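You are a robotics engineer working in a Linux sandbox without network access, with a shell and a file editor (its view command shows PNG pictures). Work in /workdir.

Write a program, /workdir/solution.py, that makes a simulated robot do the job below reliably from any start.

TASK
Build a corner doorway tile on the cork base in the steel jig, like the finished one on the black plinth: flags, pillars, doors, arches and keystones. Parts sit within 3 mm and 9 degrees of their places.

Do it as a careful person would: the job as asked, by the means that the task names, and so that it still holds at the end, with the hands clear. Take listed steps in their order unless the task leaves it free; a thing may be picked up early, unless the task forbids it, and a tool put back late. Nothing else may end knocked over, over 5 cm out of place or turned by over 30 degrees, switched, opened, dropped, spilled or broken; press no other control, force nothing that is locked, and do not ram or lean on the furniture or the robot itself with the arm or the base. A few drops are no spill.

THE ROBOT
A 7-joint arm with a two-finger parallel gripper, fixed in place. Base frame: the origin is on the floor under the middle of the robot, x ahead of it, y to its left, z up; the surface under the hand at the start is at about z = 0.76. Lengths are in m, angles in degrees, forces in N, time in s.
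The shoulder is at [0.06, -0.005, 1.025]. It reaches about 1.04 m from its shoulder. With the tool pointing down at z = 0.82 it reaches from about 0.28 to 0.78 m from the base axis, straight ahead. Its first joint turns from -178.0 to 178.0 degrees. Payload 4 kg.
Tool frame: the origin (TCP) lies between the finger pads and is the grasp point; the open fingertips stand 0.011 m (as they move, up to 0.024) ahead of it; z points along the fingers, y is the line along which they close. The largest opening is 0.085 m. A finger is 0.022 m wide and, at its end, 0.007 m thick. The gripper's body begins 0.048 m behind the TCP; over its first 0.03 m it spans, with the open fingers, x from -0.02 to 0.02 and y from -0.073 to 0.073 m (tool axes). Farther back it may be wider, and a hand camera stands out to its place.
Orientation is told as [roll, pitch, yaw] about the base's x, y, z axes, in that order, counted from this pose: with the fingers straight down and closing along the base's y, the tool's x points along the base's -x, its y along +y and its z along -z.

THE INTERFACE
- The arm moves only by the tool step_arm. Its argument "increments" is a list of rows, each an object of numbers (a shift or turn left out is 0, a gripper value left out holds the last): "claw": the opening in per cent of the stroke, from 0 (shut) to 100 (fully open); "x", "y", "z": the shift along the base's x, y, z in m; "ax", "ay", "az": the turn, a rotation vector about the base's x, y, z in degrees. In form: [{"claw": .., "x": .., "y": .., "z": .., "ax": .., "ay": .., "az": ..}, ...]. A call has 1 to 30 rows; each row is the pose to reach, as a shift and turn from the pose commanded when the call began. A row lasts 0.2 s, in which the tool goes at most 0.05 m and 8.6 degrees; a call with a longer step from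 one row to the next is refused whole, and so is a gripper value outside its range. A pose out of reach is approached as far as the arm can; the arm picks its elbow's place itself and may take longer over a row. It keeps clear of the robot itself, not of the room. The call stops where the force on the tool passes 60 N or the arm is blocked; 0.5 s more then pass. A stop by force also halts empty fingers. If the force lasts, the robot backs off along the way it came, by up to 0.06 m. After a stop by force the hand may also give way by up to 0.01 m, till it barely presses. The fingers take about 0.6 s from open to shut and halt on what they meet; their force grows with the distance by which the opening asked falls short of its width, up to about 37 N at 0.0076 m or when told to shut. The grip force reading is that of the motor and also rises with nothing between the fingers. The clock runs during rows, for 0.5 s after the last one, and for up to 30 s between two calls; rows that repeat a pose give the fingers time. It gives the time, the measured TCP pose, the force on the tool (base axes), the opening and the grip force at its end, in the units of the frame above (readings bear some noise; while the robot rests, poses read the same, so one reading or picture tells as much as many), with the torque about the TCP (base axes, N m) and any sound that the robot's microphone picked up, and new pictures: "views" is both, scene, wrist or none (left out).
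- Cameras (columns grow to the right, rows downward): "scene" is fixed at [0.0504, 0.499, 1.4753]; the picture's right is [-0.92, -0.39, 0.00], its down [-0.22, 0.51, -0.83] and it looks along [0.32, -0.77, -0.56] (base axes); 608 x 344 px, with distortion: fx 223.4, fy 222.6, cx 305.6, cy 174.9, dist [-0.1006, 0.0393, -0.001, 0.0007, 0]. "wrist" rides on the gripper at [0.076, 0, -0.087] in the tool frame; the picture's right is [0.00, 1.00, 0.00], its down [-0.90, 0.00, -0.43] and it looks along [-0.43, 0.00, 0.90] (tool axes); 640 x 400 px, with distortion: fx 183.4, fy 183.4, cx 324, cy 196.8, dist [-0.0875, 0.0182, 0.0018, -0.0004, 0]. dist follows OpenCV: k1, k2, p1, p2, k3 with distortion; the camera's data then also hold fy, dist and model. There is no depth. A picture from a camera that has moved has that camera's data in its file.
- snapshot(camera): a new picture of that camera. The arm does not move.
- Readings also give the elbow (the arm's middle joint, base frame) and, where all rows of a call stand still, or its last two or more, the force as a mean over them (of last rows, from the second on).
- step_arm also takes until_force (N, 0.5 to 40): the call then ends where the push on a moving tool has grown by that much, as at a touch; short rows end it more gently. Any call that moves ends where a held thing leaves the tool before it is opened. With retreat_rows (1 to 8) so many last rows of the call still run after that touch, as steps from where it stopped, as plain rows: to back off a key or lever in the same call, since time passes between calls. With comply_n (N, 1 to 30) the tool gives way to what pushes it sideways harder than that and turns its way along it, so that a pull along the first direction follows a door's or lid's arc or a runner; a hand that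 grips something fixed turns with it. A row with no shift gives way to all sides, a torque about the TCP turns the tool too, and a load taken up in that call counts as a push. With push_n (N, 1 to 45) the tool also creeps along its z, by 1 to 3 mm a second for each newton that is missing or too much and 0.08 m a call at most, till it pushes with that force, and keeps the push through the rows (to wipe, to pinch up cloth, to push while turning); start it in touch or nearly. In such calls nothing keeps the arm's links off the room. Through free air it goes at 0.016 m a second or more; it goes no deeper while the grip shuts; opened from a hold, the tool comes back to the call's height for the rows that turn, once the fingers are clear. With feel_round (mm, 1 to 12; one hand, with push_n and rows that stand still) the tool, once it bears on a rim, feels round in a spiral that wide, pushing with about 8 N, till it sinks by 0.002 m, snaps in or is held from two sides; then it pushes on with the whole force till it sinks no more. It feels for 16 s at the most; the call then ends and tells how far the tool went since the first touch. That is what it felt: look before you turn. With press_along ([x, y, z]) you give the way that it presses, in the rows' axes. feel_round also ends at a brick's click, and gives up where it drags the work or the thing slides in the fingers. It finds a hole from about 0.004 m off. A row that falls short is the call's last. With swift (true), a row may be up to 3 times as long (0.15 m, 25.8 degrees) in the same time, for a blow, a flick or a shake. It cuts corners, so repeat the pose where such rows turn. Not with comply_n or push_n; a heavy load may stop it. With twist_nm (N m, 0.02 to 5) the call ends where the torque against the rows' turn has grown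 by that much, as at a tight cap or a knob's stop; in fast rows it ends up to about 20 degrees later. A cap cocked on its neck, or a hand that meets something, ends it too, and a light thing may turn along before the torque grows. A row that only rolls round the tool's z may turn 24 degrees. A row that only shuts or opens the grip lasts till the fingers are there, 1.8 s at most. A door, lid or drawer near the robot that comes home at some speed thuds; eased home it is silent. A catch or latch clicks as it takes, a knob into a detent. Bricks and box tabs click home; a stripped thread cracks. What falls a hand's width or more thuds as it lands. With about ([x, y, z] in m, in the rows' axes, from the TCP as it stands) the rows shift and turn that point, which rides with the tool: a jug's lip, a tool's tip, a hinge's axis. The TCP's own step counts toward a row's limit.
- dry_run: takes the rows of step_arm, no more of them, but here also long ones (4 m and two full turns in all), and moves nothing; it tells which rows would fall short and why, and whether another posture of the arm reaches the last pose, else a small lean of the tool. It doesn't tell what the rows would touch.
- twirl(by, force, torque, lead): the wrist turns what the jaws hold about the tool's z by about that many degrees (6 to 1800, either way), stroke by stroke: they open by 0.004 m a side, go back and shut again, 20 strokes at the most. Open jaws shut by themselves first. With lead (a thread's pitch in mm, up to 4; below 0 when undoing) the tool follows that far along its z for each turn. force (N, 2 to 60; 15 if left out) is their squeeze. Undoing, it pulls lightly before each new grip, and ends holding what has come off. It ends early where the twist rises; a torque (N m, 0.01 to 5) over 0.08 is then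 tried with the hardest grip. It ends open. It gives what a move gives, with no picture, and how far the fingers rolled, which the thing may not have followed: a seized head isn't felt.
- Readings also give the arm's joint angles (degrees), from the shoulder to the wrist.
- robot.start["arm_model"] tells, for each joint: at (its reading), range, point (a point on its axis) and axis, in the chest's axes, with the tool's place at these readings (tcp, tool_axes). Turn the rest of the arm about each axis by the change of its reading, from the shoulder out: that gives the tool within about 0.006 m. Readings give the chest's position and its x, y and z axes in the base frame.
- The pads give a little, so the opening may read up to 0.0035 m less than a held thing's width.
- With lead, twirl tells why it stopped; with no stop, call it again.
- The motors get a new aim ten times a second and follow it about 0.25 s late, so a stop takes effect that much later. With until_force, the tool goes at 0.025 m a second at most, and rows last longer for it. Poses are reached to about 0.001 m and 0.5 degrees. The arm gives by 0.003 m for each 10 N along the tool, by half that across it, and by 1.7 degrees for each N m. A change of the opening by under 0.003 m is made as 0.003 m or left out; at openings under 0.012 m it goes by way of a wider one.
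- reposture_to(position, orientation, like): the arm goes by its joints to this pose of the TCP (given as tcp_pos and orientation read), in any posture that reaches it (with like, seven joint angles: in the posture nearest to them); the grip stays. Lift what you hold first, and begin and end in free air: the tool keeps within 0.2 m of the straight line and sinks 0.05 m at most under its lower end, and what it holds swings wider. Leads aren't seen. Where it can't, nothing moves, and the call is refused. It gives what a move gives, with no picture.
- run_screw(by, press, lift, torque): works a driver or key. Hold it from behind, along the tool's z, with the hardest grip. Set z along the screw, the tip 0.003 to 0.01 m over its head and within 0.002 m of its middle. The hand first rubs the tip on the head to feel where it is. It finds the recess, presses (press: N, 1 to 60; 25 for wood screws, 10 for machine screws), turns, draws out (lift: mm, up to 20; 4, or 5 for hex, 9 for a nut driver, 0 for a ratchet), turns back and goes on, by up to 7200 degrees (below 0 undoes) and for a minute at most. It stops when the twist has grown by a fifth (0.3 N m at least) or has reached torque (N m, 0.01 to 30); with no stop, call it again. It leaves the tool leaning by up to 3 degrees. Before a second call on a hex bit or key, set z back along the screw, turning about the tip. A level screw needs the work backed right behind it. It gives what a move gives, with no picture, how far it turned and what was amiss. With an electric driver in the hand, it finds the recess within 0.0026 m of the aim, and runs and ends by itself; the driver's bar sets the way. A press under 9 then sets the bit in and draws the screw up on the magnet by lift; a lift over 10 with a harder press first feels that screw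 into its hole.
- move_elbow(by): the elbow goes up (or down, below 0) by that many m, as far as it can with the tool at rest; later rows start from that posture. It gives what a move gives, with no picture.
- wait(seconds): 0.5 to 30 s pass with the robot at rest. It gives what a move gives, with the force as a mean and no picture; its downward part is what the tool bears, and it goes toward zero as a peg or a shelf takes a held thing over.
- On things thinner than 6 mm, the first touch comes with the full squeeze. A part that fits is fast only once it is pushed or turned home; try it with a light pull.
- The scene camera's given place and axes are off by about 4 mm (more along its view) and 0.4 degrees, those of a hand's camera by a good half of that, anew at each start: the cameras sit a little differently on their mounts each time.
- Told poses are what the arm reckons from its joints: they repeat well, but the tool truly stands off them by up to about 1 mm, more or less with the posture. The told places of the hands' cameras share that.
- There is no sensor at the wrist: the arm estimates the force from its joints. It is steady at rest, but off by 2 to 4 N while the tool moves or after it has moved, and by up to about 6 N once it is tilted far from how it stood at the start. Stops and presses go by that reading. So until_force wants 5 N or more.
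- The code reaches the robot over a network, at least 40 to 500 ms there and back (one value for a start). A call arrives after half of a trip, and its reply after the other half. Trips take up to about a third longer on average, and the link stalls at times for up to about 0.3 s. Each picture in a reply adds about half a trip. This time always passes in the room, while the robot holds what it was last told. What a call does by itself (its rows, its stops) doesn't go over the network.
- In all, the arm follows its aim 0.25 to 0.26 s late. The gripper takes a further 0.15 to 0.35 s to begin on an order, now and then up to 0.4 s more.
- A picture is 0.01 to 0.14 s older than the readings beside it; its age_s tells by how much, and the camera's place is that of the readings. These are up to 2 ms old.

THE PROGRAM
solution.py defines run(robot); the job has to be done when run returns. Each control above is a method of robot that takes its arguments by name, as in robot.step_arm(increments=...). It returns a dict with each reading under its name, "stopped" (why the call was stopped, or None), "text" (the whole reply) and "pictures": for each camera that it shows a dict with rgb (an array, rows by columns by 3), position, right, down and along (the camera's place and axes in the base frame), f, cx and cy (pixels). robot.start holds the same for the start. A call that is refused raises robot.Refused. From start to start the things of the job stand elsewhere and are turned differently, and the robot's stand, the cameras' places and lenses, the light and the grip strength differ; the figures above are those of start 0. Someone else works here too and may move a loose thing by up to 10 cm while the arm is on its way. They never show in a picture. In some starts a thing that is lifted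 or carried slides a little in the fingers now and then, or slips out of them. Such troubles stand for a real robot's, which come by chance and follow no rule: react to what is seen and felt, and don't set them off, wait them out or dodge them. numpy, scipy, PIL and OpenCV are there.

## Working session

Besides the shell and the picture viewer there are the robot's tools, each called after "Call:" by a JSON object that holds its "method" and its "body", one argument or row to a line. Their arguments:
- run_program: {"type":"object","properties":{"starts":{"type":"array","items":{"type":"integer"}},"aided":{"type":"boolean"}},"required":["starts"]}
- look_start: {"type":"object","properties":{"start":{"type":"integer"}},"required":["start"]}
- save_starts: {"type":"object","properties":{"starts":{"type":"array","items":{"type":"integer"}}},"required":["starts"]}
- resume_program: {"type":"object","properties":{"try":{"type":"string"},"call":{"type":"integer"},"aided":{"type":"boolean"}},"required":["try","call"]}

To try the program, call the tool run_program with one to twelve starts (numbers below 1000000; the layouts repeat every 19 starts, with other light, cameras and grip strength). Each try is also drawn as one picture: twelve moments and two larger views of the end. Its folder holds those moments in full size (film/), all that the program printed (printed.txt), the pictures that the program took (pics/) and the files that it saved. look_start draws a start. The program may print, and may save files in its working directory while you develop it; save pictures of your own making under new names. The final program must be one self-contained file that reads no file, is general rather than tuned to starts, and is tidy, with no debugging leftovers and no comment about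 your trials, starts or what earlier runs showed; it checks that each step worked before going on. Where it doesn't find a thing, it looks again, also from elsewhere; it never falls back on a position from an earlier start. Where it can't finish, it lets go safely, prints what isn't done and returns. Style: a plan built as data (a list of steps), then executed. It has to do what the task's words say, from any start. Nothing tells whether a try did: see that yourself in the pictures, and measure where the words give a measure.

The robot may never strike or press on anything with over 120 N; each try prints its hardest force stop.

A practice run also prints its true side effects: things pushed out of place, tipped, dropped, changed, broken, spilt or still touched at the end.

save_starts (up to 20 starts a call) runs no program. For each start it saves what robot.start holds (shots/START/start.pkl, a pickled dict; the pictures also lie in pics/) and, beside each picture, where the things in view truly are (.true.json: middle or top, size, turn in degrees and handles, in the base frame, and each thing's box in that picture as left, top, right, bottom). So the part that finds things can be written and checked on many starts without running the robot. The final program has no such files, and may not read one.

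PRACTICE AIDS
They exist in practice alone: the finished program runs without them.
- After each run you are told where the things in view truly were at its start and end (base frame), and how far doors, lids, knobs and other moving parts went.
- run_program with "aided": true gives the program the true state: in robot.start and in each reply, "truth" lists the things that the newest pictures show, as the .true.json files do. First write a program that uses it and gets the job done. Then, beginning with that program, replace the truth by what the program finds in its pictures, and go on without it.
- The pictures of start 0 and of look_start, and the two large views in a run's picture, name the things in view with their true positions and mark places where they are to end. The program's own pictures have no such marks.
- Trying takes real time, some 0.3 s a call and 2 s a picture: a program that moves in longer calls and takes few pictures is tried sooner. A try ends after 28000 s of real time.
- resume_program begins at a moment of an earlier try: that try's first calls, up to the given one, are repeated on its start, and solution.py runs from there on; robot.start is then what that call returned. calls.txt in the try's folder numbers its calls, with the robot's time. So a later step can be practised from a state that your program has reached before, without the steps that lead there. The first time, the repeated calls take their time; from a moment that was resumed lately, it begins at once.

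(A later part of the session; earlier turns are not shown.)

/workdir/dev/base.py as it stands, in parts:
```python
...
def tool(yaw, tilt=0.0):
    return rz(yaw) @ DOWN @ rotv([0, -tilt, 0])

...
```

View /tmp/a.png

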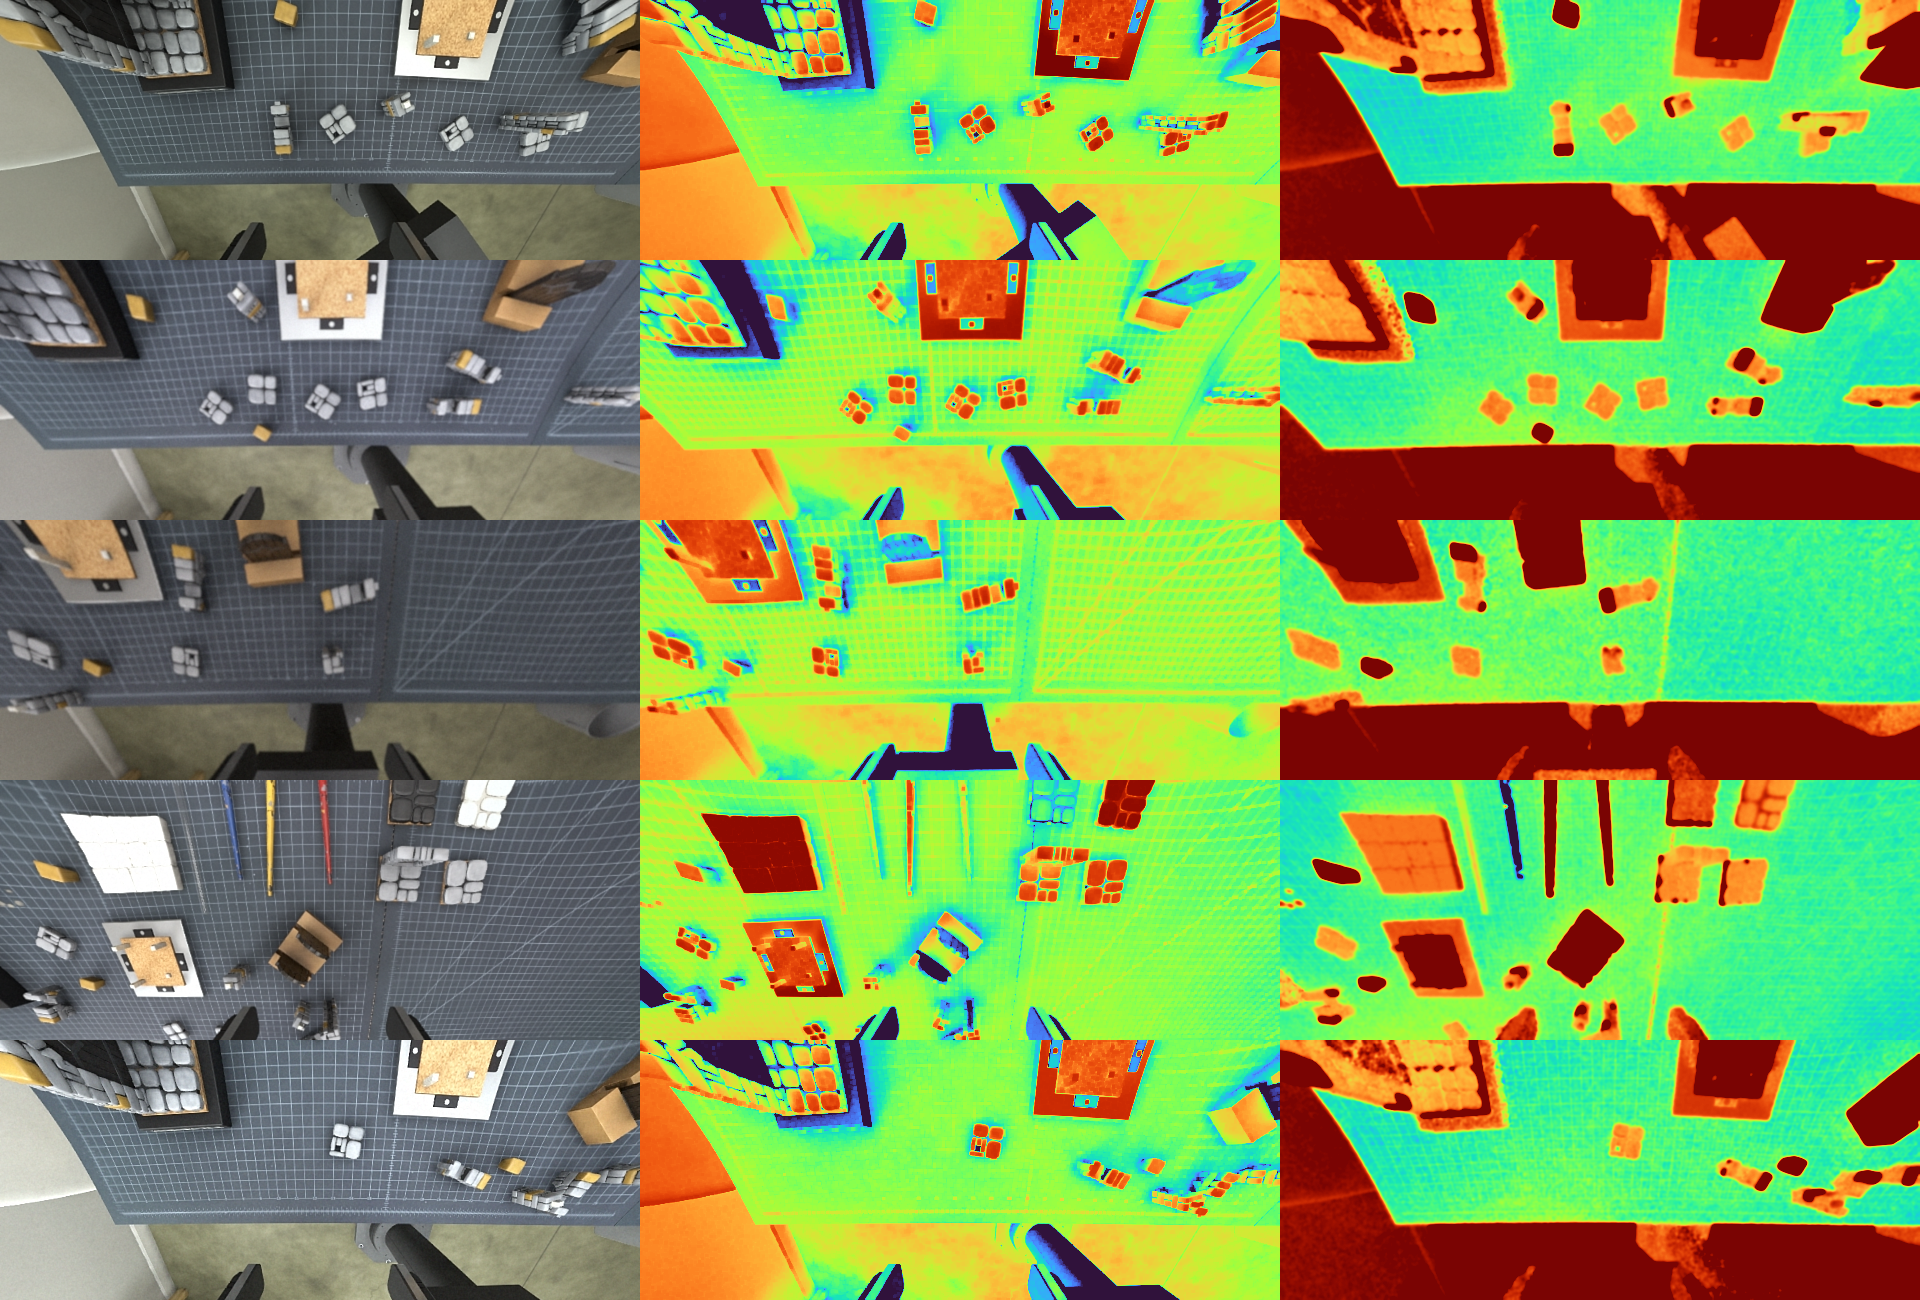

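```bash
mkdir -p /workdir/src && cd /workdir && cat > src/a_geometry.py <<'E'
import base64
import bz2
import itertools
import math
from collections import namedtuple

import cv2
import numpy as np
from scipy import ndimage
from scipy.spatial import ConvexHull, cKDTree
from scipy.spatial.transform import Rotation

TABLE = 760.0
X, Y, UP = np.eye(3)
FLAT = np.array([1.0, 1.0, 0.0])


# ---------------------------------------------------------------- geometry

def turn(vector):
    return Rotation.from_rotvec(vector, degrees=True).as_matrix()


def rz(angle):
    c, s = math.cos(math.radians(angle)), math.sin(math.radians(angle))
    return np.array([[c, -s, 0], [s, c, 0], [0, 0, 1.0]])


def ry(angle):
    c, s = math.cos(math.radians(angle)), math.sin(math.radians(angle))
    return np.array([[c, 0, s], [0, 1.0, 0], [-s, 0, c]])


def turn_between(a, b):
    return Rotation.from_matrix(b @ a.T).as_rotvec(degrees=True)


def length(v):
    return float(np.linalg.norm(v))


def unit(v):
    return v / length(v)


def heading(v):
    return math.degrees(math.atan2(v[1], v[0]))


def angle_between(a, b):
    return math.degrees(math.atan2(length(np.cross(a, b)), a @ b))


def wrap(angle, period=360.0):
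    return (angle + period / 2) % period - period / 2


def at_height(p, z):
    return np.array([p[0], p[1], z], float)


def aligning(a, b):
    """The shortest turn that takes the direction a to b."""
    axis = np.cross(a, b)
    if length(axis) < 1e-6:
        axis = np.cross(a, np.roll(np.abs(a), 1) + 0.0)
    return turn(unit(axis) * angle_between(a, b))


class Pose(namedtuple('Pose', 'p R')):
    def __matmul__(self, other):
        return Pose(self.p + self.R @ other.p, self.R @ other.R)

    def inverse(self):
        return Pose(-self.R.T @ self.p, self.R.T)

    def apply(self, points):
        return points @ self.R.T + self.p

    def shifted(self, by):
        return Pose(self.p + by, self.R)

    def twisted(self, twist, about):
        """Shifted by twist[:3] and turned by twist[3:] (radians) about a point."""
        R = Rotation.from_rotvec(twist[3:]).as_matrix()
        return Pose(about + twist[:3] + R @ (self.p - about), R @ self.R)


def level_pose(x, y, z, yaw):
    return Pose(np.array([x, y, z], float), rz(yaw))
E
cat > src/b_shapes.py <<'E'


# ---------------------------------------------------------------- the things
# Colours are (brightness, warmth), both counted in the brightness of the mat.

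MAT, STONE, OCHRE, CREAM = (1.0, 0.0), (1.9, 0.27), (1.55, 1.35), (2.2, 0.55)
STEEL, BLACK, CORK, BEECH, OAK = (2.5, 0.4), (0.55, 0.09), (1.75, 1.4), (1.5, 1.0), (0.65, 0.25)


def box(x, y, z, colour=STONE):
    return np.array(list(itertools.product(x, y, z)), float), colour


def prism(outline, half_depth, colour=STONE):
    return np.array([(x, y, z) for x, z in outline for y in (-half_depth, half_depth)], float), colour


def peg(x, y, foot, top, colour=CREAM):
    rings = ((3, foot), (3, top - 3), (2.2, top))
    return np.array([(x + a * r, y + b * r, z) for r, z in rings for a in (-1, 1) for b in (-1, 1)]), colour


def stud(x, y, foot, top):
    return np.array([(x, y, z) + rz(a) @ X * 3.2 for a in range(0, 360, 45) for z in (foot, top)]), STEEL


def around(*pieces):
    return [(corners @ rz(a).T, colour) for corners, colour in pieces for a in (0, 90, 180, 270)]


PIECES = {
    'plain flag': [box((-18.2, 18.2), (-18.2, 18.2), (0, 8.5))],
    'holed flag': [box((-18.2, 18.2), (-18.2, 18.2), (0, 8.5))],
    'pillar': [box((-9.2, 5.6), (-5.6, 9.2), (0, 75.5)), box((5.6, 9.2), (4.2, 9.2), (0, 75.5)),
               box((-9.2, -4.2), (-9.2, -5.6), (0, 75.5)), box((4.2, 9.2), (-9.2, -4.2), (0, 75.5))],
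    'jamb': [box((-5.6, 9.2), (-9.2, 9.2), (0, 47.5)), box((-9.2, -5.6), (4.2, 9.2), (0, 47.5)),
             box((-9.2, -5.6), (-9.2, -4.2), (0, 47.5)), peg(0, 0, 47.5, 56)],
    'door': [box((-21.8, 21.8), (-2.8, 2.8), (0, 47), OAK),
             prism([(-19, 47), (19, 47), (13, 55.3), (5, 59.5), (-5, 59.5), (-13, 55.3)], 2.8, OAK)],
    'arch': [prism([(-26.5, 1.5), (-14.3, 12.3), (-17, 27.5), (-26.5, 27.5)], 9.2),
             prism([(-1.7, 12.3), (11.5, 0), (29.5, 0), (29.5, 27.5), (1, 27.5)], 9.2),
             box((-14.5, -1.5), (-9.2, 9.2), (12.3, 16)), box((-30, -26.5), (-2.9, 2.9), (0, 27.5))],
    'keystone': [prism([(-5.7, 0), (5.7, 0), (8.5, 16.6), (-8.5, 16.6)], 10.2, OCHRE)],
    'holder': [box((-30, 30), (-43, 43), (0, 5), BEECH), box((-30, 30), (-17.2, 17.2), (5, 19), BEECH),
               box((-30, 30), (24.8, 43), (5, 19), BEECH), box((-30, 30), (-43, -24.8), (5, 19), BEECH)],
    'jig': [box((-60, 60), (-60, 60), (0, 6), STEEL), box((-38, 38), (-38, 38), (6, 12), CORK),
            *around(box((38, 50), (-14, 14), (6, 10), BLACK), stud(45, 0, 10, 11.5)),
            peg(-28.5, 28.5, 12, 33), peg(28.5, 28.5, 12, 33), peg(-28.5, -28.5, 12, 33), peg(19, -19, 12, 17)],
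}


class Shape:
    """A solid made of convex pieces, with its stones' pattern where it has one."""

    def __init__(self, kind):
        self.pieces, sides, planes, colours, side_of = [], {}, [], [], []
        for corners, colour in PIECES[kind]:
            own = np.unique(ConvexHull(corners).equations.round(4) + 0.0, axis=0)
            self.pieces.append((corners, slice(len(planes), len(planes) + len(own))))
            for plane in own:
                planes.append(plane)
                colours.append(colour)
                side_of.append(sides.setdefault((colour, *plane[:3].round()), len(sides)))
        self.planes, self.colours, self.side_of = np.array(planes), np.float32(colours), np.array(side_of)
        self.corners = np.vstack([corners for corners, _ in self.pieces])
        self.low, self.high = self.corners.min(0), self.corners.max(0)
        self.centre = (self.low + self.high) / 2
        self.radius = np.linalg.norm(self.corners - self.centre, axis=1).max()
        self.pattern = None
        if kind not in ('jig', 'holder'):
            counts = np.round(self.high - self.low).astype(int) + 1
            self.pitch = (self.high - self.low) / (counts - 1)
            grid = self.low + self.pitch * np.moveaxis(np.indices(counts), 0, -1)
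            inside = self.outside_by(grid) < 0.5
            self.shell = inside & ~ndimage.binary_erosion(inside)
            self.skin = grid[self.shell]

    def outside_by(self, points):
        beyond = points @ self.planes[:, :3].T + self.planes[:, 3]
        return np.min([beyond[..., own].max(-1) for _, own in self.pieces], axis=0)

    def paint(self, colours):
        """Spread one colour for each point of the skin over a grid of half the pitch."""
        volume = np.zeros(self.shell.shape + (2,), np.float32)
        volume[self.shell] = colours
        volume = volume[tuple(ndimage.distance_transform_edt(~self.shell, return_distances=False, return_indices=True))]
        self.pattern = ndimage.zoom(volume, [(2 * n - 1) / n for n in self.shell.shape] + [1], order=1)

    def colour_at(self, points, faces):
        if self.pattern is None:
            return self.colours[faces]
        cells = np.clip(np.rint(2 * (points - self.low) / self.pitch).astype(int), 0, np.array(self.pattern.shape[:3]) - 1)
        return self.pattern[tuple(cells.T)]


SHAPES = {kind: Shape(kind) for kind in PIECES}


class Body:
    def __init__(self, kind, pose):
        self.kind, self.shape, self.pose = kind, SHAPES[kind], pose

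    @property
    def centre(self):
        return self.pose.apply(self.shape.centre)

    @property
    def corners(self):
        return self.pose.apply(self.shape.corners)

    def at(self, pose):
        return Body(self.kind, pose)


def tip_ahead(opening):
    """How far the fingertips stand ahead of the TCP."""
    return math.sqrt(57.15 ** 2 - (opening / 2 - 5) ** 2) - 33.1


def hand_boxes(opening):
    """The hand as boxes in the tool's frame: fingers, linkage and palm, then camera and wrist."""
    h, t = opening / 2, tip_ahead(opening)
    finger = [((-11, 11), (h, h + 7.5), (t - 20, t)), ((-12, 12), (h, h + 14), (t - 38, t - 20)),
              ((-19, 19), (min(h, 8), h + 32), (t - 62, t - 38))]
    rest = [((-20, 20), (-73, 73), (-95, t - 62)), ((-38, 38), (-46, 46), (-160, -78)),
            ((38, 106), (-23, 23), (-135, -76)), ((-48, 100), (-48, 48), (-310, -150))]
    return finger + [(x, (-y[1], -y[0]), z) for x, y, z in finger] + rest


def box_points(spans, pitch):
    """Points all over the faces of a box."""
    axes = [np.linspace(a, b, 2 + int((b - a) / pitch)) for a, b in spans]
    grid = np.stack(np.meshgrid(*axes, indexing='ij'), -1)
    shell = np.ones(grid.shape[:3], bool)
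    shell[1:-1, 1:-1, 1:-1] = False
    return grid[shell]
E
cat > src/c_vision.py <<'E'


# ---------------------------------------------------------------- pictures and model fitting

def blur(image, sigma):
    return cv2.GaussianBlur(image, (0, 0), sigma, borderType=cv2.BORDER_REPLICATE)


def grow(mask, by):
    return cv2.dilate(mask.astype(np.uint8), cv2.getStructuringElement(cv2.MORPH_ELLIPSE, (2 * by + 1,) * 2)) > 0


def features(colour):
    """Log brightness and warmth per brightness, each scaled to its usual scatter."""
    bright = colour[..., 0] + 0.25
    warm = colour[..., 1] / bright
    return np.dstack([np.log(bright) / 0.09, warm / (1 + 2.5 * np.abs(warm)) / 0.025])


class Camera:
    """The hand camera: its told mount, the error of that mount, and its blur in pixels."""

    def __init__(self, mount):
        self.mount, self.error, self.blur = mount, np.zeros(6), 0.8


def told_pose(data):
    axes = np.column_stack([data['right'], data['down'], data['along']])
    return Pose(1000 * np.array(data['position']), Rotation.from_matrix(axes).as_matrix())


class Picture:
    def __init__(self, data, camera, opening):
        self.data, self.camera, self.told = data, camera, told_pose(data)
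        self.tool = self.told @ camera.mount.inverse()
        rgb = data['rgb'].astype(np.float32)
        self.free = np.ones(rgb.shape[:2], np.uint8)
        for spans in hand_boxes(opening)[:7]:
            outline = cv2.convexHull(np.int32(self.project(self.tool.apply(box_points(spans, 12)))))
            cv2.fillConvexPoly(self.free, outline, 0)
        self.free = cv2.erode(self.free, np.ones((3, 3), np.uint8), borderValue=0)
        rgb /= self.mat_colour(rgb)
        self.colour = np.dstack([rgb.mean(2), rgb[..., 0] - rgb[..., 2]])
        self.tint = rgb[..., 1] - self.colour[..., 0]

    def mat_colour(self, rgb):
        pixels = blur(rgb, 1.5)[::3, ::3][self.free[::3, ::3] > 0] + 0.5
        coolness = pixels[:, 2] / pixels[:, 0]
        mat = np.median(pixels[coolness >= np.percentile(coolness, 75)], axis=0)
        for _ in range(3):
            ratio = pixels / mat
            bright = ratio.mean(1, keepdims=True)
            like = (np.abs(bright[:, 0] - 1) < 0.35) & (np.abs(ratio / bright - 1).max(1) < 0.05)
            if like.any():
                mat = np.median(pixels[like], axis=0)
        return mat

    @property
    def pose(self):
        return self.told @ Pose(self.camera.error[:3], Rotation.from_rotvec(self.camera.error[3:]).as_matrix())

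    def project(self, points):
        """Pixel places of points; those far outside the view go to (-9, -9)."""
        q = self.pose.inverse().apply(points)
        z = np.maximum(q[..., 2], 1e-3)
        x, y = q[..., 0] / z, q[..., 1] / z
        k1, k2, p1, p2, k3 = self.data['dist']
        r = x * x + y * y
        g = 1 + r * (k1 + r * (k2 + r * k3))
        u = self.data['cx'] + self.data['f'] * (x * g + 2 * p1 * x * y + p2 * (r + 2 * x * x))
        v = self.data['cy'] + self.data['fy'] * (y * g + p1 * (r + 2 * y * y) + 2 * p2 * x * y)
        return np.clip(np.stack([u, v], -1), -3000, 3000).astype(np.float32)

    def sample(self, image, pixels, how=cv2.INTER_LINEAR):
        return cv2.remap(image, pixels, None, how)

    def shows(self, points):
        """The share of these points that lies in the picture and clear of the hand."""
        return self.sample(self.free, self.project(points[None]), cv2.INTER_NEAREST).mean()


Layer = namedtuple('Layer', 'near colour side')


class Crop:
    """A picture resampled as if its camera looked straight at a point, with the known things drawn to match."""

    def __init__(self, picture, centre, radius, step, others=()):
        eye = picture.pose
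        along = unit(centre - eye.p)
        right = unit(np.cross(eye.R[:, 1], along))
        self.frame = Pose(eye.p, np.column_stack([right, np.cross(along, right), along]))
        depth = length(centre - eye.p)
        self.step, self.focal = step, depth / step
        self.half = int(radius / math.sqrt(max(0.3, 1 - (radius / depth) ** 2)) / step) + 1
        self.slopes = np.arange(-self.half, self.half + 1, dtype=np.float32) / np.float32(self.focal)
        self.rays = np.stack(np.broadcast_arrays(self.slopes, self.slopes[:, None], np.float32(1)), -1)
        pixels = picture.project(self.frame.apply(self.rays * depth))
        zoom = math.sqrt(abs(np.linalg.det(pixels[self.half:, self.half:][[0, 1], [1, 0]] - pixels[self.half, self.half])))
        smoothing = max(0.01, 0.45 * math.sqrt(max(0, zoom ** 2 - 1)))
        self.blur = math.hypot(picture.camera.blur, smoothing) / zoom
        self.seen = np.maximum(picture.sample(blur(picture.colour, smoothing) if smoothing > 0.3 else picture.colour, pixels), np.float32([0, -9]))
        self.valid = picture.sample(picture.free, pixels, cv2.INTER_NEAREST) > 0
        size = self.valid.shape
        layer = Layer(np.zeros(size, np.float32), np.full(size + (2,), MAT, np.float32), np.zeros(size, int))
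        self.behind = self.draw(layer, others)

    def project(self, points):
        q = self.frame.inverse().apply(points)
        return q[..., :2] / np.maximum(q[..., 2:], 1.0) * self.focal + self.half

    def draw(self, base, bodies):
        """Cast the crop's rays at bodies, over what is drawn already; near is the inverse depth."""
        near, colour, side = base.near.copy(), base.colour.copy(), base.side.copy()
        for body in bodies:
            shape, pose = body.shape, self.frame.inverse() @ body.pose
            middle = pose.apply(shape.centre)
            if length(middle[:2]) - 1.5 * shape.radius > 1.42 * self.slopes[-1] * middle[2]:
                continue
            normals = shape.planes[:, :3] @ pose.R.T
            offsets = normals @ pose.p - shape.planes[:, 3]
            planes = np.float32(normals / np.where(offsets == 0, 1e-6, offsets)[:, None])
            face = np.full(near.shape, -1)
            for corners, own in shape.pieces:
                q = pose.apply(corners)
                outline = q[:, :2] / np.maximum(q[:, 2:], 1.0) * self.focal + self.half
                (x0, y0), (x1, y1) = np.maximum(outline.min(0), 0).astype(int), np.maximum(outline.max(0) + 1, 0).astype(int)
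                front, (a, b, c) = offsets[own] < 0, planes[own].T[..., None, None]
                hits = a * self.slopes[x0:x1] + (b * self.slopes[y0:y1, None] + c)
                if hits.size and front.any():
                    entries = hits[front]
                    entry = entries.min(0)
                    met = entry > np.maximum(hits[~front].max(0), near[y0:y1, x0:x1])
                    near[y0:y1, x0:x1][met] = entry[met]
                    face[y0:y1, x0:x1][met] = own.start + np.flatnonzero(front)[entries[:, met].argmin(0)]
            met = face >= 0
            faces = face[met]
            points = pose.inverse().apply(self.rays[met] / near[met][:, None])
            shade = 0.68 + 0.32 * (shape.planes[:, :3] @ body.pose.R[2])
            colour[met] = shape.colour_at(points, faces) * shade[faces, None]
            side[met] = side.max() + 1 + shape.side_of[faces]
        return Layer(near, colour, side)

    def expected(self, layer, softness=0.0):
        """The layer as this camera would show it, each side lit as brightly as it is seen."""
        sides, weight, prior = layer.side.ravel(), self.valid.ravel(), 12 / self.step ** 2
        gains = ((np.bincount(sides, weight * self.seen[..., 0].ravel()) + prior)
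                 / (np.bincount(sides, weight * layer.colour[..., 0].ravel()) + prior))
        lit = layer.colour * np.float32(np.clip(gains, 0.5, 1.6))[layer.side][..., None]
        return features(blur(lit, math.hypot(self.blur, softness / self.step)))

    def misfit(self, expected, softness=0.0):
        """Seen minus expected, with most of the broad shading taken out."""
        seen = blur(self.seen, softness / self.step) if softness else self.seen
        rest = (features(seen) - expected) * self.valid[..., None]
        return (rest - np.float32([0.85, 0.4]) * blur(rest, 3.5 / self.step)) * self.valid[..., None]

    def pull(self, bodies, about, softness):
        """Normal equations for the twist about a point that makes bodies fit this crop better."""
        layer = self.draw(self.behind, bodies)
        own = layer.near > self.behind.near
        zone = grow(own, math.ceil((1.0 + 1.5 * softness) / self.step)) & self.valid
        zone &= cv2.dilate(layer.near * own, np.ones((2 * math.ceil((1.0 + 1.5 * softness) / self.step) + 1,) * 2)) > 0.97 * layer.near
        if not zone.any():
            return np.zeros((6, 6)), np.zeros(6)
        expected = self.expected(layer, softness)
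        rest = self.misfit(expected, softness)[zone]
        size = 2 * math.ceil((1.0 + 1.5 * softness) / self.step) + 1
        near = np.where(own, layer.near, cv2.dilate(layer.near * own, np.ones((size, size))))[zone]
        gx, gy = (cv2.Sobel(expected, -1, *order, ksize=1, scale=0.5)[zone] for order in ((1, 0), (0, 1)))
        rays = self.rays[zone]
        shift = np.stack([-gx, -gy, gx * rays[:, :1] + gy * rays[:, 1:2]], -1) * (self.focal * near)[:, None, None] @ self.frame.R.T
        arms = self.frame.apply(rays / near[:, None]) - about
        slope = np.concatenate([shift, np.cross(arms[:, None], shift)], -1).reshape(-1, 6)
        weighted = slope.T * (self.step ** 2 / (1 + (rest.ravel() / 2) ** 2))
        return weighted @ slope, weighted @ rest.ravel()

    def costs(self, bodies):
        """The misfit round the bodies without them and with them."""
        layer = self.draw(self.behind, bodies)
        zone = grow(layer.near > self.behind.near, math.ceil(3 / self.step)) & self.valid
        return np.array([np.log1p((self.misfit(self.expected(drawn))[zone] / 2) ** 2).sum()
                         for drawn in (self.behind, layer)]) * self.step ** 2


ON_TABLE = np.eye(6)[:, [0, 1, 5]]
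ANY_WAY = np.eye(6)
Fit = namedtuple('Fit', 'bodies gain quality')


def fit(bodies, crops, freedom, softnesses):
    """Move bodies, as one, to where they best explain the crops.

    gain is the misfit that they take away, quality its share of all the misfit round them."""
    lever = np.array([1, 1, 1] + [bodies[0].shape.radius] * 3)
    for softness in softnesses:
        about = bodies[0].centre
        H, b = map(sum, zip(*(crop.pull(bodies, about, softness) for crop in crops)))
        twist = freedom @ np.linalg.solve(freedom.T @ (H + np.diag(2.0 * lever ** 2)) @ freedom, freedom.T @ b) * 1.3
        twist /= max(1, length(twist * lever) / (1 + 2 * softness))
        bodies = [body.at(body.pose.twisted(twist, about)) for body in bodies]
    without, within = sum(crop.costs(bodies) for crop in crops)
    return Fit(bodies, without - within, (without - within) / (without + 1))


def calibrate(camera, jig, pictures):
    """Find the error of the camera's mount, its blur and the jig's place together."""
    prior = np.diag([1 / 2.0 ** 2] * 3 + [1 / 0.004 ** 2] * 3 + [0] * 3) * 400
    for step, softness in [(2.0, 4), (2.0, 3), (2.0, 2), (2.0, 2), (1.5, 1), (1.0, 1), (1.0, 0), (0.7, 0), (0.7, 0), (0.7, 0)]:
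        H, b = prior.copy(), -prior @ np.r_[camera.error, 0, 0, 0]
        for picture in pictures:
            own_H, own_b = Crop(picture, jig.centre, 95, step).pull([jig], jig.centre, softness)
            eye, arm = picture.pose, jig.centre - picture.pose.p
            effect = np.c_[-np.block([[eye.R, np.cross(eye.R.T, arm).T], [np.zeros((3, 3)), eye.R]]), ON_TABLE]
            H, b = H + effect.T @ own_H @ effect, b + effect.T @ own_b
        change = np.linalg.solve(H, b) * 1.2
        camera.error = camera.error + change[:6]
        jig = jig.at(jig.pose.twisted(ON_TABLE @ change[6:], jig.centre))
        if softness == 0 and step == 1.0:
            misfits = {}
            for camera.blur in np.arange(0.5, 1.9, 0.15):
                misfits[camera.blur] = sum(Crop(picture, jig.centre, 95, 1.0).costs([jig])[1] for picture in pictures[:2])
            camera.blur = min(misfits, key=misfits.get)
    return jig
E
cat > dev/lib.py <<'E'
import glob, pickle, time, os, sys
for f in sorted(glob.glob('/workdir/src/[a-c]_*.py')): exec(compile(open(f).read(), f, 'exec'))
cv2.setNumThreads(1)
np.set_printoptions(precision=2, suppress=True, linewidth=200)
KIND={'holed floor flag':'holed flag','plain floor flag':'plain flag','corner pillar':'pillar','door jamb':'jamb','plank door':'door','stone arch':'arch','ochre keystone':'keystone','steel tile jig':'jig','slotted parts holder':'holder'}
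DOWN = np.diag([-1.0, 1.0, -1.0])
def tool_of(r): return Pose(1000*np.array(r['tcp_pos']), Rotation.from_euler('xyz', r['orientation'], degrees=True).as_matrix() @ DOWN)
_a=np.radians(25.5)
MOUNT=Pose(np.array([76.,0,-87]),np.column_stack([[0,1,0],[-np.cos(_a),0,-np.sin(_a)],[-np.sin(_a),0,np.cos(_a)]]))
def body_of(t): return Body(KIND[t['name']], level_pose(t['centre'][0]*1000,t['centre'][1]*1000,t['foot_top_z'][0]*1000,t['yaw']))
def load(run):
    log=pickle.load(open(f'/workdir/runs/{run}/log.pkl','rb')); cam=Camera(MOUNT)
    for l in log: l['P']=Picture(l['pic'],cam,l['last']['grip_width']*1000)
    return log,cam
def show(crop,bodies,scale=3):
    layer=crop.draw(crop.behind,bodies); e=crop.expected(layer); r=crop.misfit(e); s=features(crop.seen)
    def col(f):
        y=np.exp(f[...,0]*.09)-.25; w=f[...,1]*.025; w=w/np.maximum(.1,1-2.5*np.abs(w))*(y+.25)-.14*y
        return np.clip(np.dstack([y-w*.6,y+w*.1,y+w*.5])*95,0,255).astype(np.uint8)
    rr=np.clip(128+np.dstack([r[...,0]-r[...,1],r[...,0],r[...,0]+r[...,1]])*22,0,255).astype(np.uint8)
    return cv2.resize(np.hstack([col(s)*crop.valid[...,None],col(e),rr]),None,fx=scale,fy=scale,interpolation=cv2.INTER_NEAREST)
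def tile(ims,cols,out='/tmp/a.png'):
    h=max(i.shape[0] for i in ims);w=max(i.shape[1] for i in ims)
    ims=[cv2.copyMakeBorder(i,0,h-i.shape[0],0,w-i.shape[1],0) for i in ims]
    while len(ims)%cols: ims.append(ims[0]*0)
    cv2.imwrite(out,np.vstack([np.hstack(ims[k:k+cols]) for k in range(0,len(ims),cols)]))
RUNS=['011_start100','011_start102','011_start105']+[f'012_start{k}' for k in (101,106,107,112,114,115)]
E
cat > /tmp/t.py <<'E'
exec(open('/workdir/dev/lib.py').read())
ims=[]
for run in RUNS:
    log,cam=load(run)
    if run==RUNS[0]: print(np.mean([(tool_of(l['last']).inverse()@l['P'].told).p for l in log],0), np.mean([(tool_of(l['last']).inverse()@l['P'].told).R for l in log],0)*100)
    t=[t for l in log for t in l['truth'] if t['name']=='steel tile jig'][0]; j0=body_of(t)
    pics=[l['P'] for l in log if l['tag'].startswith('calib')]
    t0=time.time(); jig=calibrate(cam,j0,pics); dt=time.time()-t0
    print(run,len(pics),cam.error[:3],np.degrees(cam.error[3:]),round(cam.blur,2),'jig',jig.pose.p-j0.pose.p,turn_between(j0.pose.R,jig.pose.R)[2].round(2),round(dt,1))
    fs=[fit([jig],[Crop(p,jig.centre,95,.7)],ON_TABLE,[0,0,0]) for p in pics]
    print('    ',*[(p.tool.R.T@(f.bodies[0].pose.p-jig.pose.p))[:2] for p,f in zip(pics,fs)], np.array([f.quality for f in fs]))
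    if len(ims)<6: ims.append(show(Crop(pics[2],jig.centre,90,.6),[jig],1))
tile(ims,2)
E
python3 /tmp/t.py
```

```text
[ 75.84  -0.44 -87.  ] [[ -0.04 -90.3  -42.95]
 [100.     0.02  -0.13]
 [  0.12 -42.95  90.3 ]]
011_start100 8 [-0.43  0.13  0.21] [-0.14 -0.18 -0.03] 0.65 jig [ 1.64 -1.26  0.  ] 0.01 1.1
     [0.27 0.11] [-0.09  0.09] [-0.02  0.03] [-0.11  0.04] [0.13 0.06] [0.14 0.1 ] [-0.2  -0.18] [-0.08 -0.17] [0.91 0.89 0.9  0.91 0.88 0.9  0.9  0.91]
011_start102 8 [-0.47  0.37 -4.54] [-0.08  0.09 -0.01] 0.65 jig [ 0.54 -0.52  0.  ] -0.08 1.1
     [ 0.17 -0.28] [-0.04  0.02] [ 0.05 -0.1 ] [0.08 0.05] [0.08 0.18] [-0.23 -0.08] [ 0.08 -0.06] [-0.19  0.23] [0.8  0.83 0.86 0.85 0.78 0.87 0.86 0.83]
011_start105 8 [-0.24  1.05  3.08] [ 0.09 -0.05 -0.08] 0.95 jig [-0.62  0.46  0.  ] -0.05 1.1
     [-0.05  0.22] [0.12 0.01] [-0.04 -0.05] [-0.11 -0.13] [-0.03 -0.1 ] [0.09 0.2 ] [-0.12 -0.14] [0.11 0.  ] [0.94 0.92 0.92 0.93 0.92 0.92 0.92 0.93]
012_start101 8 [ 0.32 -1.02 -4.76] [0.26 0.21 0.29] 0.95 jig [-0.32  0.88  0.  ] -0.1 1.1
     [-0.05 -0.07] [0.   0.04] [0.02 0.13] [-0.11 -0.31] [ 0.01 -0.31] [-0.04  0.31] [ 0.13 -0.09] [-0.06  0.19] [0.93 0.92 0.92 0.93 0.92 0.92 0.92 0.92]
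012_start106 8 [-2.14 -2.04 -1.42] [ 0.13  0.14 -0.05] 0.65 jig [-0.38 -0.38  0.  ] 0.0 1.1
     [ 0.29 -0.29] [-0.58 -0.46] [ 0.02 -0.11] [-0.15  0.37] [ 0.01 -0.26] [0.13 0.46] [ 0.1  -0.04] [0.02 0.14] [0.92 0.89 0.89 0.9  0.91 0.91 0.91 0.92]
012_start107 8 [-1.85  1.51 -0.98] [ 0.03 -0.18  0.  ] 0.65 jig [-0.36  0.08  0.  ] 0.03 1.2
     [-0.04 -0.04] [-0.12 -0.07] [-0.09  0.1 ] [0.09 0.04] [0.06 0.15] [ 0.02 -0.05] [ 0.14 -0.05] [-0.04 -0.06] [0.91 0.89 0.9  0.91 0.91 0.9  0.9  0.91]
012_start112 8 [2.03 1.78 2.22] [0.01 0.2  0.02] 1.1 jig [-0.65  0.2   0.  ] -0.01 1.2
     [-0.04 -0.08] [ 0.25 -0.  ] [-0.    0.14] [-0.13 -0.05] [-0.03 -0.11] [ 0.3  -0.03] [-0.1  -0.11] [-0.14  0.15] [0.94 0.92 0.92 0.93 0.94 0.92 0.93 0.93]
012_start114 8 [ 0.87 -0.21  1.85] [0.19 0.12 0.08] 0.65 jig [-0.41 -0.03  0.  ] -0.03 1.1
     [-0.21 -0.09] [ 0.06 -0.05] [-0.1  -0.03] [ 0.27 -0.05] [0.15 0.07] [-0.15 -0.01] [ 0.08 -0.2 ] [-0.08  0.41] [0.92 0.9  0.91 0.92 0.91 0.91 0.91 0.92]
012_start115 8 [-0.21  0.28 -3.67] [0.07 0.09 0.02] 0.65 jig [0.25 0.39 0.  ] -0.05 1.2
     [ 0.18 -0.01] [-0.13  0.01] [0.06 0.02] [-0.   -0.01] [-0.09 -0.08] [0.05 0.05] [ 0.06 -0.01] [-0.1   0.03] [0.91 0.89 0.9  0.91 0.91 0.91 0.9  0.91]
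```

View /tmp/a.png

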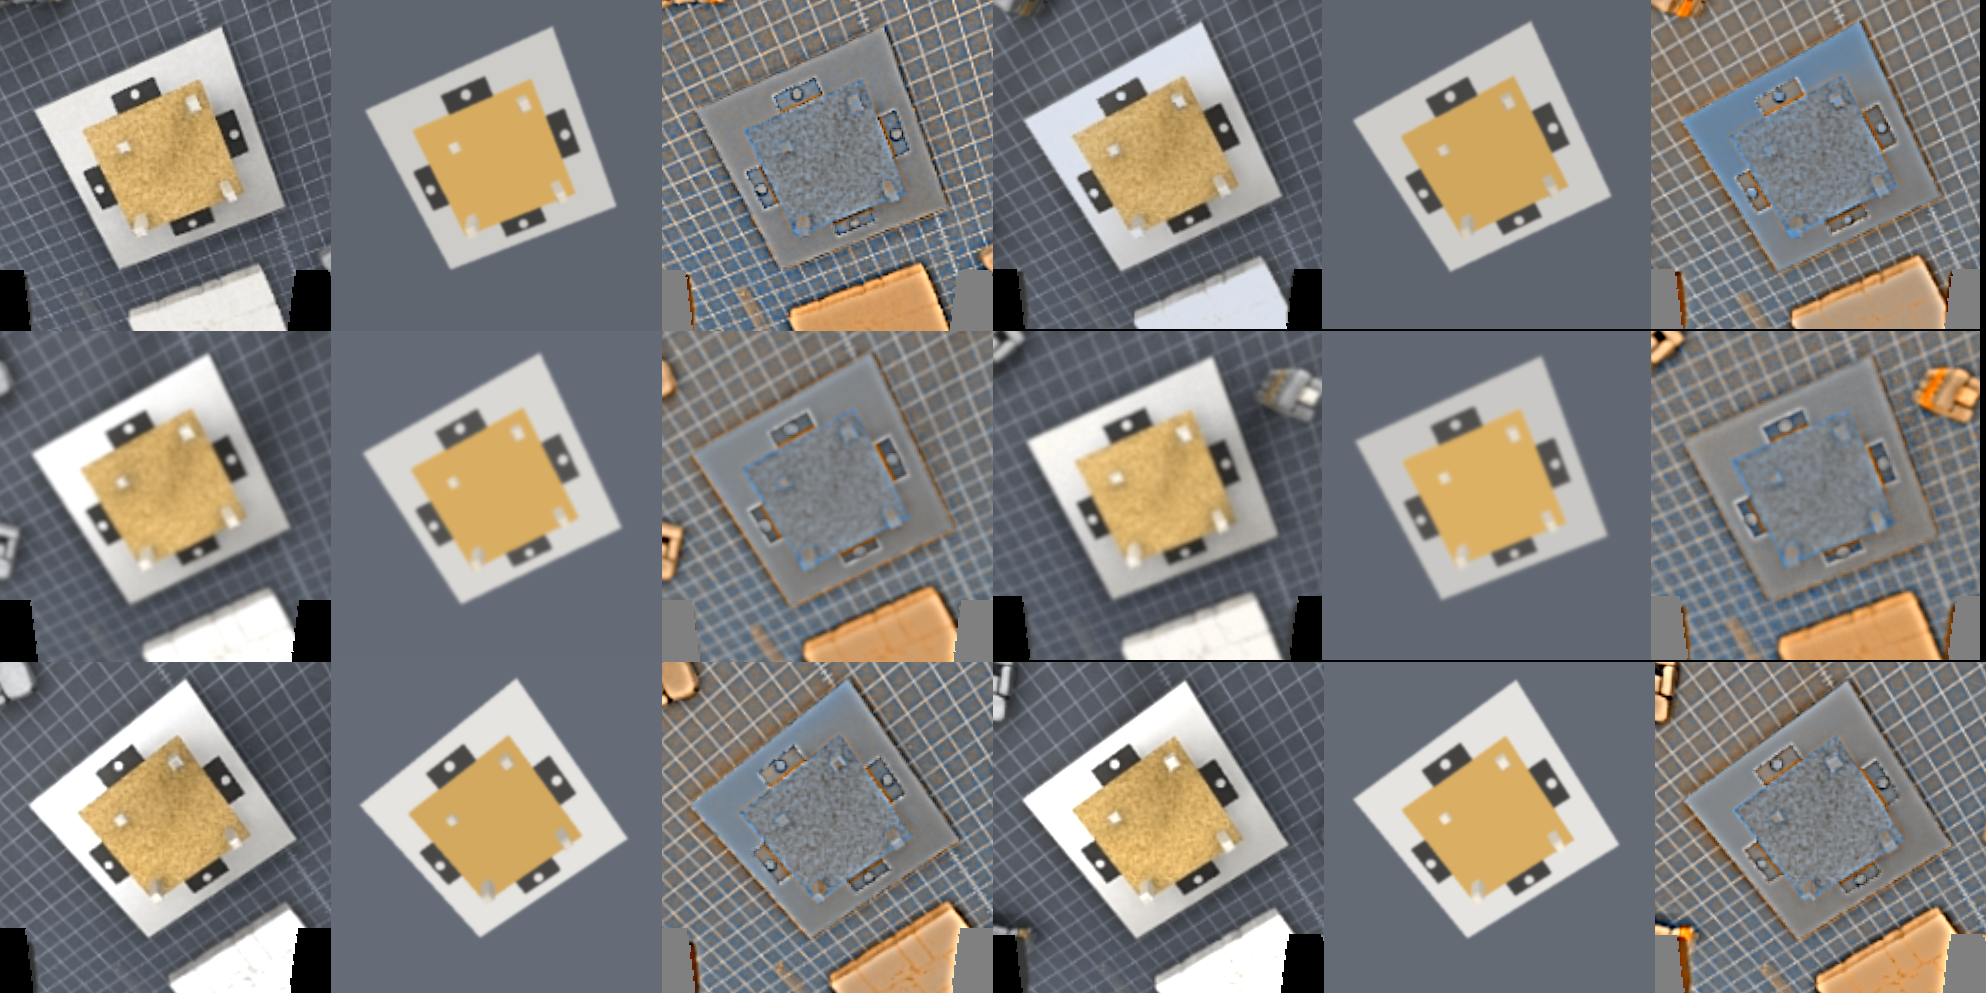

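```bash
cd /workdir && python3 - <<'E'
s=open('src/c_vision.py').read()
s=s.replace("""        rgb /= self.mat_colour(rgb)
        self.colour = np.dstack([rgb.mean(2), rgb[..., 0] - rgb[..., 2]])
""","""        glare = (rgb.min(2) > 225) & (rgb.max(2) > 252)
        rgb /= self.mat_colour(rgb)
        bright = rgb.mean(2)
        self.colour = np.dstack([bright, np.where(glare, bright * STEEL[1] / STEEL[0], rgb[..., 0] - rgb[..., 2])])
""")
open('src/c_vision.py','w').write(s)
E
cat > /tmp/t.py <<'E'
exec(open('/workdir/dev/lib.py').read())
D=[]
for run in RUNS[::1]:
    log,cam=load(run)
    t=[t for l in log for t in l['truth'] if t['name']=='steel tile jig'][0]; j0=body_of(t)
    pics=[l['P'] for l in log if l['tag'].startswith('calib')]
    sv=[l['P'] for l in log if l['tag'].startswith('survey') and l['P'].shows(j0.corners)>.99 and length((l['P'].pose.p-j0.centre)[:2])<220]
    D.append([cam,j0,[pics[k] for k in (1,2,3,5,6)]+sv[::2]]); del log
P=dict(plate=60,pz=6,cork=38,c0=38,c1=50,cl=14,cz=10,sx=45,sr=3.2,sz=11.5,sp=17,pr=3,ST=2.5,STw=.16,BL=.55,BLw=.16,CO=1.75,COw=.8,CR=2.2,CRw=.25,SS=2.5)
step=dict({k:.3 for k in P},pz=.6,cz=.6,sz=.6,sp=.8,ST=.2,STw=.015,BL=.08,BLw=.03,CO=.15,COw=.05,CR=.2,CRw=.03,SS=.2)
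def build(P):
    g=type('g',(),P); ST=(g.ST,g.ST*g.STw);BL=(g.BL,g.BL*g.BLw);CO=(g.CO,g.CO*g.COw);CR=(g.CR,g.CR*g.CRw)
    def peg(x,y,foot,top):
        rings=((g.pr,foot),(g.pr,top-3),(2.2,top)); return np.array([(x+a*r,y+b*r,z) for r,z in rings for a in (-1,1) for b in (-1,1)]),CR
    stud=np.array([(g.sx,0,z)+rz(a)@X*g.sr for a in range(0,360,45) for z in (g.cz-1,g.sz)]),(g.SS,g.SS*g.STw+1e-3)
    PIECES['jig']=[box((-g.plate,g.plate),(-g.plate,g.plate),(0,g.pz),ST),box((-g.cork,g.cork),(-g.cork,g.cork),(g.pz,12),CO),*around(box((g.c0,g.c1),(-g.cl,g.cl),(g.pz,g.cz),BL),stud),
      peg(-28.5,28.5,12,33),peg(28.5,28.5,12,33),peg(-28.5,-28.5,12,33),peg(19,-19,12,g.sp)]
    SHAPES['jig']=Shape('jig')
for it in range(4):
    build(P); C=[]
    for d in D:
        d[1]=calibrate(d[0],Body('jig',d[1].pose),d[2])
        for p in d[2]:
            c=Crop(p,d[1].centre,92,.8); b=fit([d[1]],[c],ON_TABLE,[0,0]).bodies[0]; zone=grow(c.draw(c.behind,[b]).near>0,3)&c.valid; C.append((c,b.pose,zone))
    print([ (round(d[0].error[2],1),round(d[0].blur,2)) for d in D])
    def cost(P):
        build(P); return sum(np.log1p((c.misfit(c.expected(c.draw(c.behind,[Body('jig',po)])))[z]/2)**2).sum() for c,po,z in C)
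    base=cost(P)
    for k in P:
        a,b=cost({**P,k:P[k]-step[k]}),cost({**P,k:P[k]+step[k]}); cur=a+b-2*base
        d=np.clip((a-b)/(2*cur),-2,2) if cur>0 else np.sign(a-b)
        Q={**P,k:round(float(P[k]+d*step[k]),3)}; n=cost(Q)
        if n<base: P,base=Q,n
    print(round(base),P,flush=True)
E
time python3 /tmp/t.py
```

```text
[(np.float64(0.3), np.float64(0.65)), (np.float64(-4.3), np.float64(0.65)), (np.float64(3.3), np.float64(0.95)), (np.float64(-4.8), np.float64(0.95)), (np.float64(-0.8), np.float64(0.65)), (np.float64(-0.7), np.float64(0.65)), (np.float64(2.2), np.float64(1.1)), (np.float64(2.3), np.float64(0.65)), (np.float64(-3.3), np.float64(0.65))]
207858 {'plate': 59.977, 'pz': 6.317, 'cork': 37.857, 'c0': 38.3, 'c1': 49.592, 'cl': 13.538, 'cz': 9.799, 'sx': 44.953, 'sr': 3.055, 'sz': 10.681, 'sp': 16.673, 'pr': 3.3, 'ST': 2.3, 'STw': 0.153, 'BL': 0.47, 'BLw': 0.189, 'CO': 1.6, 'COw': 0.7, 'CR': 2.6, 'CRw': 0.282, 'SS': 2.9}
[(np.float64(0.5), np.float64(0.5)), (np.float64(-4.0), np.float64(0.65)), (np.float64(3.5), np.float64(0.95)), (np.float64(-4.7), np.float64(0.95)), (np.float64(-0.5), np.float64(0.65)), (np.float64(-0.5), np.float64(0.65)), (np.float64(2.3), np.float64(1.1)), (np.float64(2.6), np.float64(0.65)), (np.float64(-3.1), np.float64(0.65))]
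197975 {'plate': 59.882, 'pz': 6.341, 'cork': 37.926, 'c0': 38.204, 'c1': 49.664, 'cl': 13.635, 'cz': 9.643, 'sx': 44.964, 'sr': 3.055, 'sz': 10.848, 'sp': 16.6, 'pr': 3.217, 'ST': 2.1, 'STw': 0.153, 'BL': 0.39, 'BLw': 0.195, 'CO': 1.45, 'COw': 0.688, 'CR': 3.0, 'CRw': 0.282, 'SS': 3.3}
[(np.float64(0.6), np.float64(0.5)), (np.float64(-3.9), np.float64(0.65)), (np.float64(3.5), np.float64(0.95)), (np.float64(-4.7), np.float64(0.95)), (np.float64(-0.4), np.float64(0.65)), (np.float64(-0.4), np.float64(0.65)), (np.float64(2.3), np.float64(1.1)), (np.float64(2.7), np.float64(0.65)), (np.float64(-3.0), np.float64(0.65))]
194576 {'plate': 59.859, 'pz': 6.411, 'cork': 37.926, 'c0': 38.204, 'c1': 49.723, 'cl': 13.696, 'cz': 9.626, 'sx': 44.946, 'sr': 2.951, 'sz': 10.883, 'sp': 16.592, 'pr': 3.185, 'ST': 1.9, 'STw': 0.153, 'BL': 0.368, 'BLw': 0.195, 'CO': 1.362, 'COw': 0.688, 'CR': 3.4, 'CRw': 0.281, 'SS': 3.5}
[(np.float64(0.6), np.float64(0.65)), (np.float64(-4.0), np.float64(0.65)), (np.float64(3.5), np.float64(0.95)), (np.float64(-4.7), np.float64(0.95)), (np.float64(-0.5), np.float64(0.65)), (np.float64(-0.4), np.float64(0.65)), (np.float64(2.3), np.float64(1.1)), (np.float64(2.6), np.float64(0.65)), (np.float64(-3.1), np.float64(0.65))]
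194099 {'plate': 59.849, 'pz': 6.479, 'cork': 37.887, 'c0': 38.105, 'c1': 49.762, 'cl': 13.731, 'cz': 9.569, 'sx': 44.946, 'sr': 2.896, 'sz': 10.883, 'sp': 16.592, 'pr': 3.176, 'ST': 1.9, 'STw': 0.153, 'BL': 0.366, 'BLw': 0.198, 'CO': 1.381, 'COw': 0.688, 'CR': 3.8, 'CRw': 0.279, 'SS': 3.7}
real	3m5.546s
user	3m4.585s
sys	0m1.124s
```

```bash
cd /workdir && python3 - <<'E'
s=open('src/b_shapes.py').read()
s=s.replace("MAT, STONE, OCHRE, CREAM = (1.0, 0.0), (1.9, 0.27), (1.55, 1.35), (2.2, 0.55)","MAT, STONE, OCHRE, CREAM = (1.0, 0.0), (1.9, 0.27), (1.55, 1.35), (2.3, 0.65)")
s=s.replace("(2.5, 0.4), (0.55, 0.09), (1.75, 1.4), (1.5, 1.0), (0.65, 0.25)","(2.4, 0.37), (0.5, 0.1), (1.65, 1.15), (1.5, 1.0), (0.65, 0.25)")
s=s.replace("rings = ((3, foot), (3, top - 3), (2.2, top))","rings = ((3.1, foot), (3.1, top - 3), (2.2, top))").replace("X * 3.2","X * 2.9")
s=s.replace("""box((-60, 60), (-60, 60), (0, 6), STEEL), box((-38, 38), (-38, 38), (6, 12), CORK),
            *around(box((38, 50), (-14, 14), (6, 10), BLACK), stud(45, 0, 10, 11.5)),""","""box((-59.9, 59.9), (-59.9, 59.9), (0, 6.4), STEEL), box((-38, 38), (-38, 38), (6.4, 12), CORK),
            *around(box((38, 49.8), (-13.8, 13.8), (6.4, 9.6), BLACK), stud(45, 0, 9.6, 10.9)),""").replace("peg(19, -19, 12, 17)","peg(19, -19, 12, 16.6)")
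open('src/b_shapes.py','w').write(s)
s=open('src/c_vision.py').read()
s=s.replace("""        gains = ((np.bincount(sides, weight * self.seen[..., 0].ravel()) + prior)
                 / (np.bincount(sides, weight * layer.colour[..., 0].ravel()) + prior))
""","""        gains = ((np.bincount(sides, weight * self.seen[..., 0].ravel()) + prior)
                 / (np.bincount(sides, weight * blur(layer.colour[..., 0], self.blur).ravel()) + prior))
""")
open('src/c_vision.py','w').write(s)
E
cat > dev/collect.py <<'E'
exec(open('/workdir/dev/lib.py').read())
OBS=[]
for run in RUNS:
    log,cam=load(run)
    T={(t['name'],tuple(t['centre'])):t for l in log for t in l['truth'] if t['name'] in KIND}
    B=[body_of(t) for t in T.values()]; j0=[b for b in B if b.kind=='jig'][0]
    jig=calibrate(cam,j0,[l['P'] for l in log if l['tag'].startswith('calib')])
    B=[b.at(b.pose.shifted(jig.pose.p-j0.pose.p)) for b in B]
    for k,b in enumerate(B):
        if b.kind=='jig': continue
        for l in log:
            p=l['P']; d=length(p.pose.p-b.centre)
            mine='thing' in l and length(np.array(l['thing']['centre'])*1000-b.centre)<8
            if (mine or d<(262 if b.kind!='holder' else 275)) and p.shows(b.corners)>.8 and angle_between(p.pose.p-b.centre,UP)<62:
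                c=Crop(p,b.centre,b.shape.radius+9,.6,[o for o in B if o is not b])
                OBS.append(dict(run=run,k=k,kind=b.kind,crop=c,truth=b.pose,pose=b.pose,tag=l['tag'] if mine else 'other',d=d,blur=cam.blur,tool=p.tool))
    print(run,len(OBS),flush=True)
for o in OBS: o['crop'].behind=Layer(o['crop'].behind.near,o['crop'].behind.colour,o['crop'].behind.side.astype(np.int16))
pickle.dump(OBS,open('/tmp/obs.pkl','wb'))
import collections; print(collections.Counter(o['kind'] for o in OBS))
E
time python3 dev/collect.py; ls -la /tmp/obs.pkl
```

```text
011_start100 112
011_start102 231
011_start105 364
012_start101 541
012_start106 724
012_start107 897
012_start112 1044
012_start114 1233
012_start115 1433
Counter({'arch': 248, 'holed flag': 242, 'door': 240, 'jamb': 230, 'keystone': 169, 'holder': 123, 'pillar': 111, 'plain flag': 70})
-rw-r--r-- 1 agent agent 1099983694 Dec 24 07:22 /tmp/obs.pkl
real	0m35.710s
user	0m31.996s
sys	0m3.764s
```

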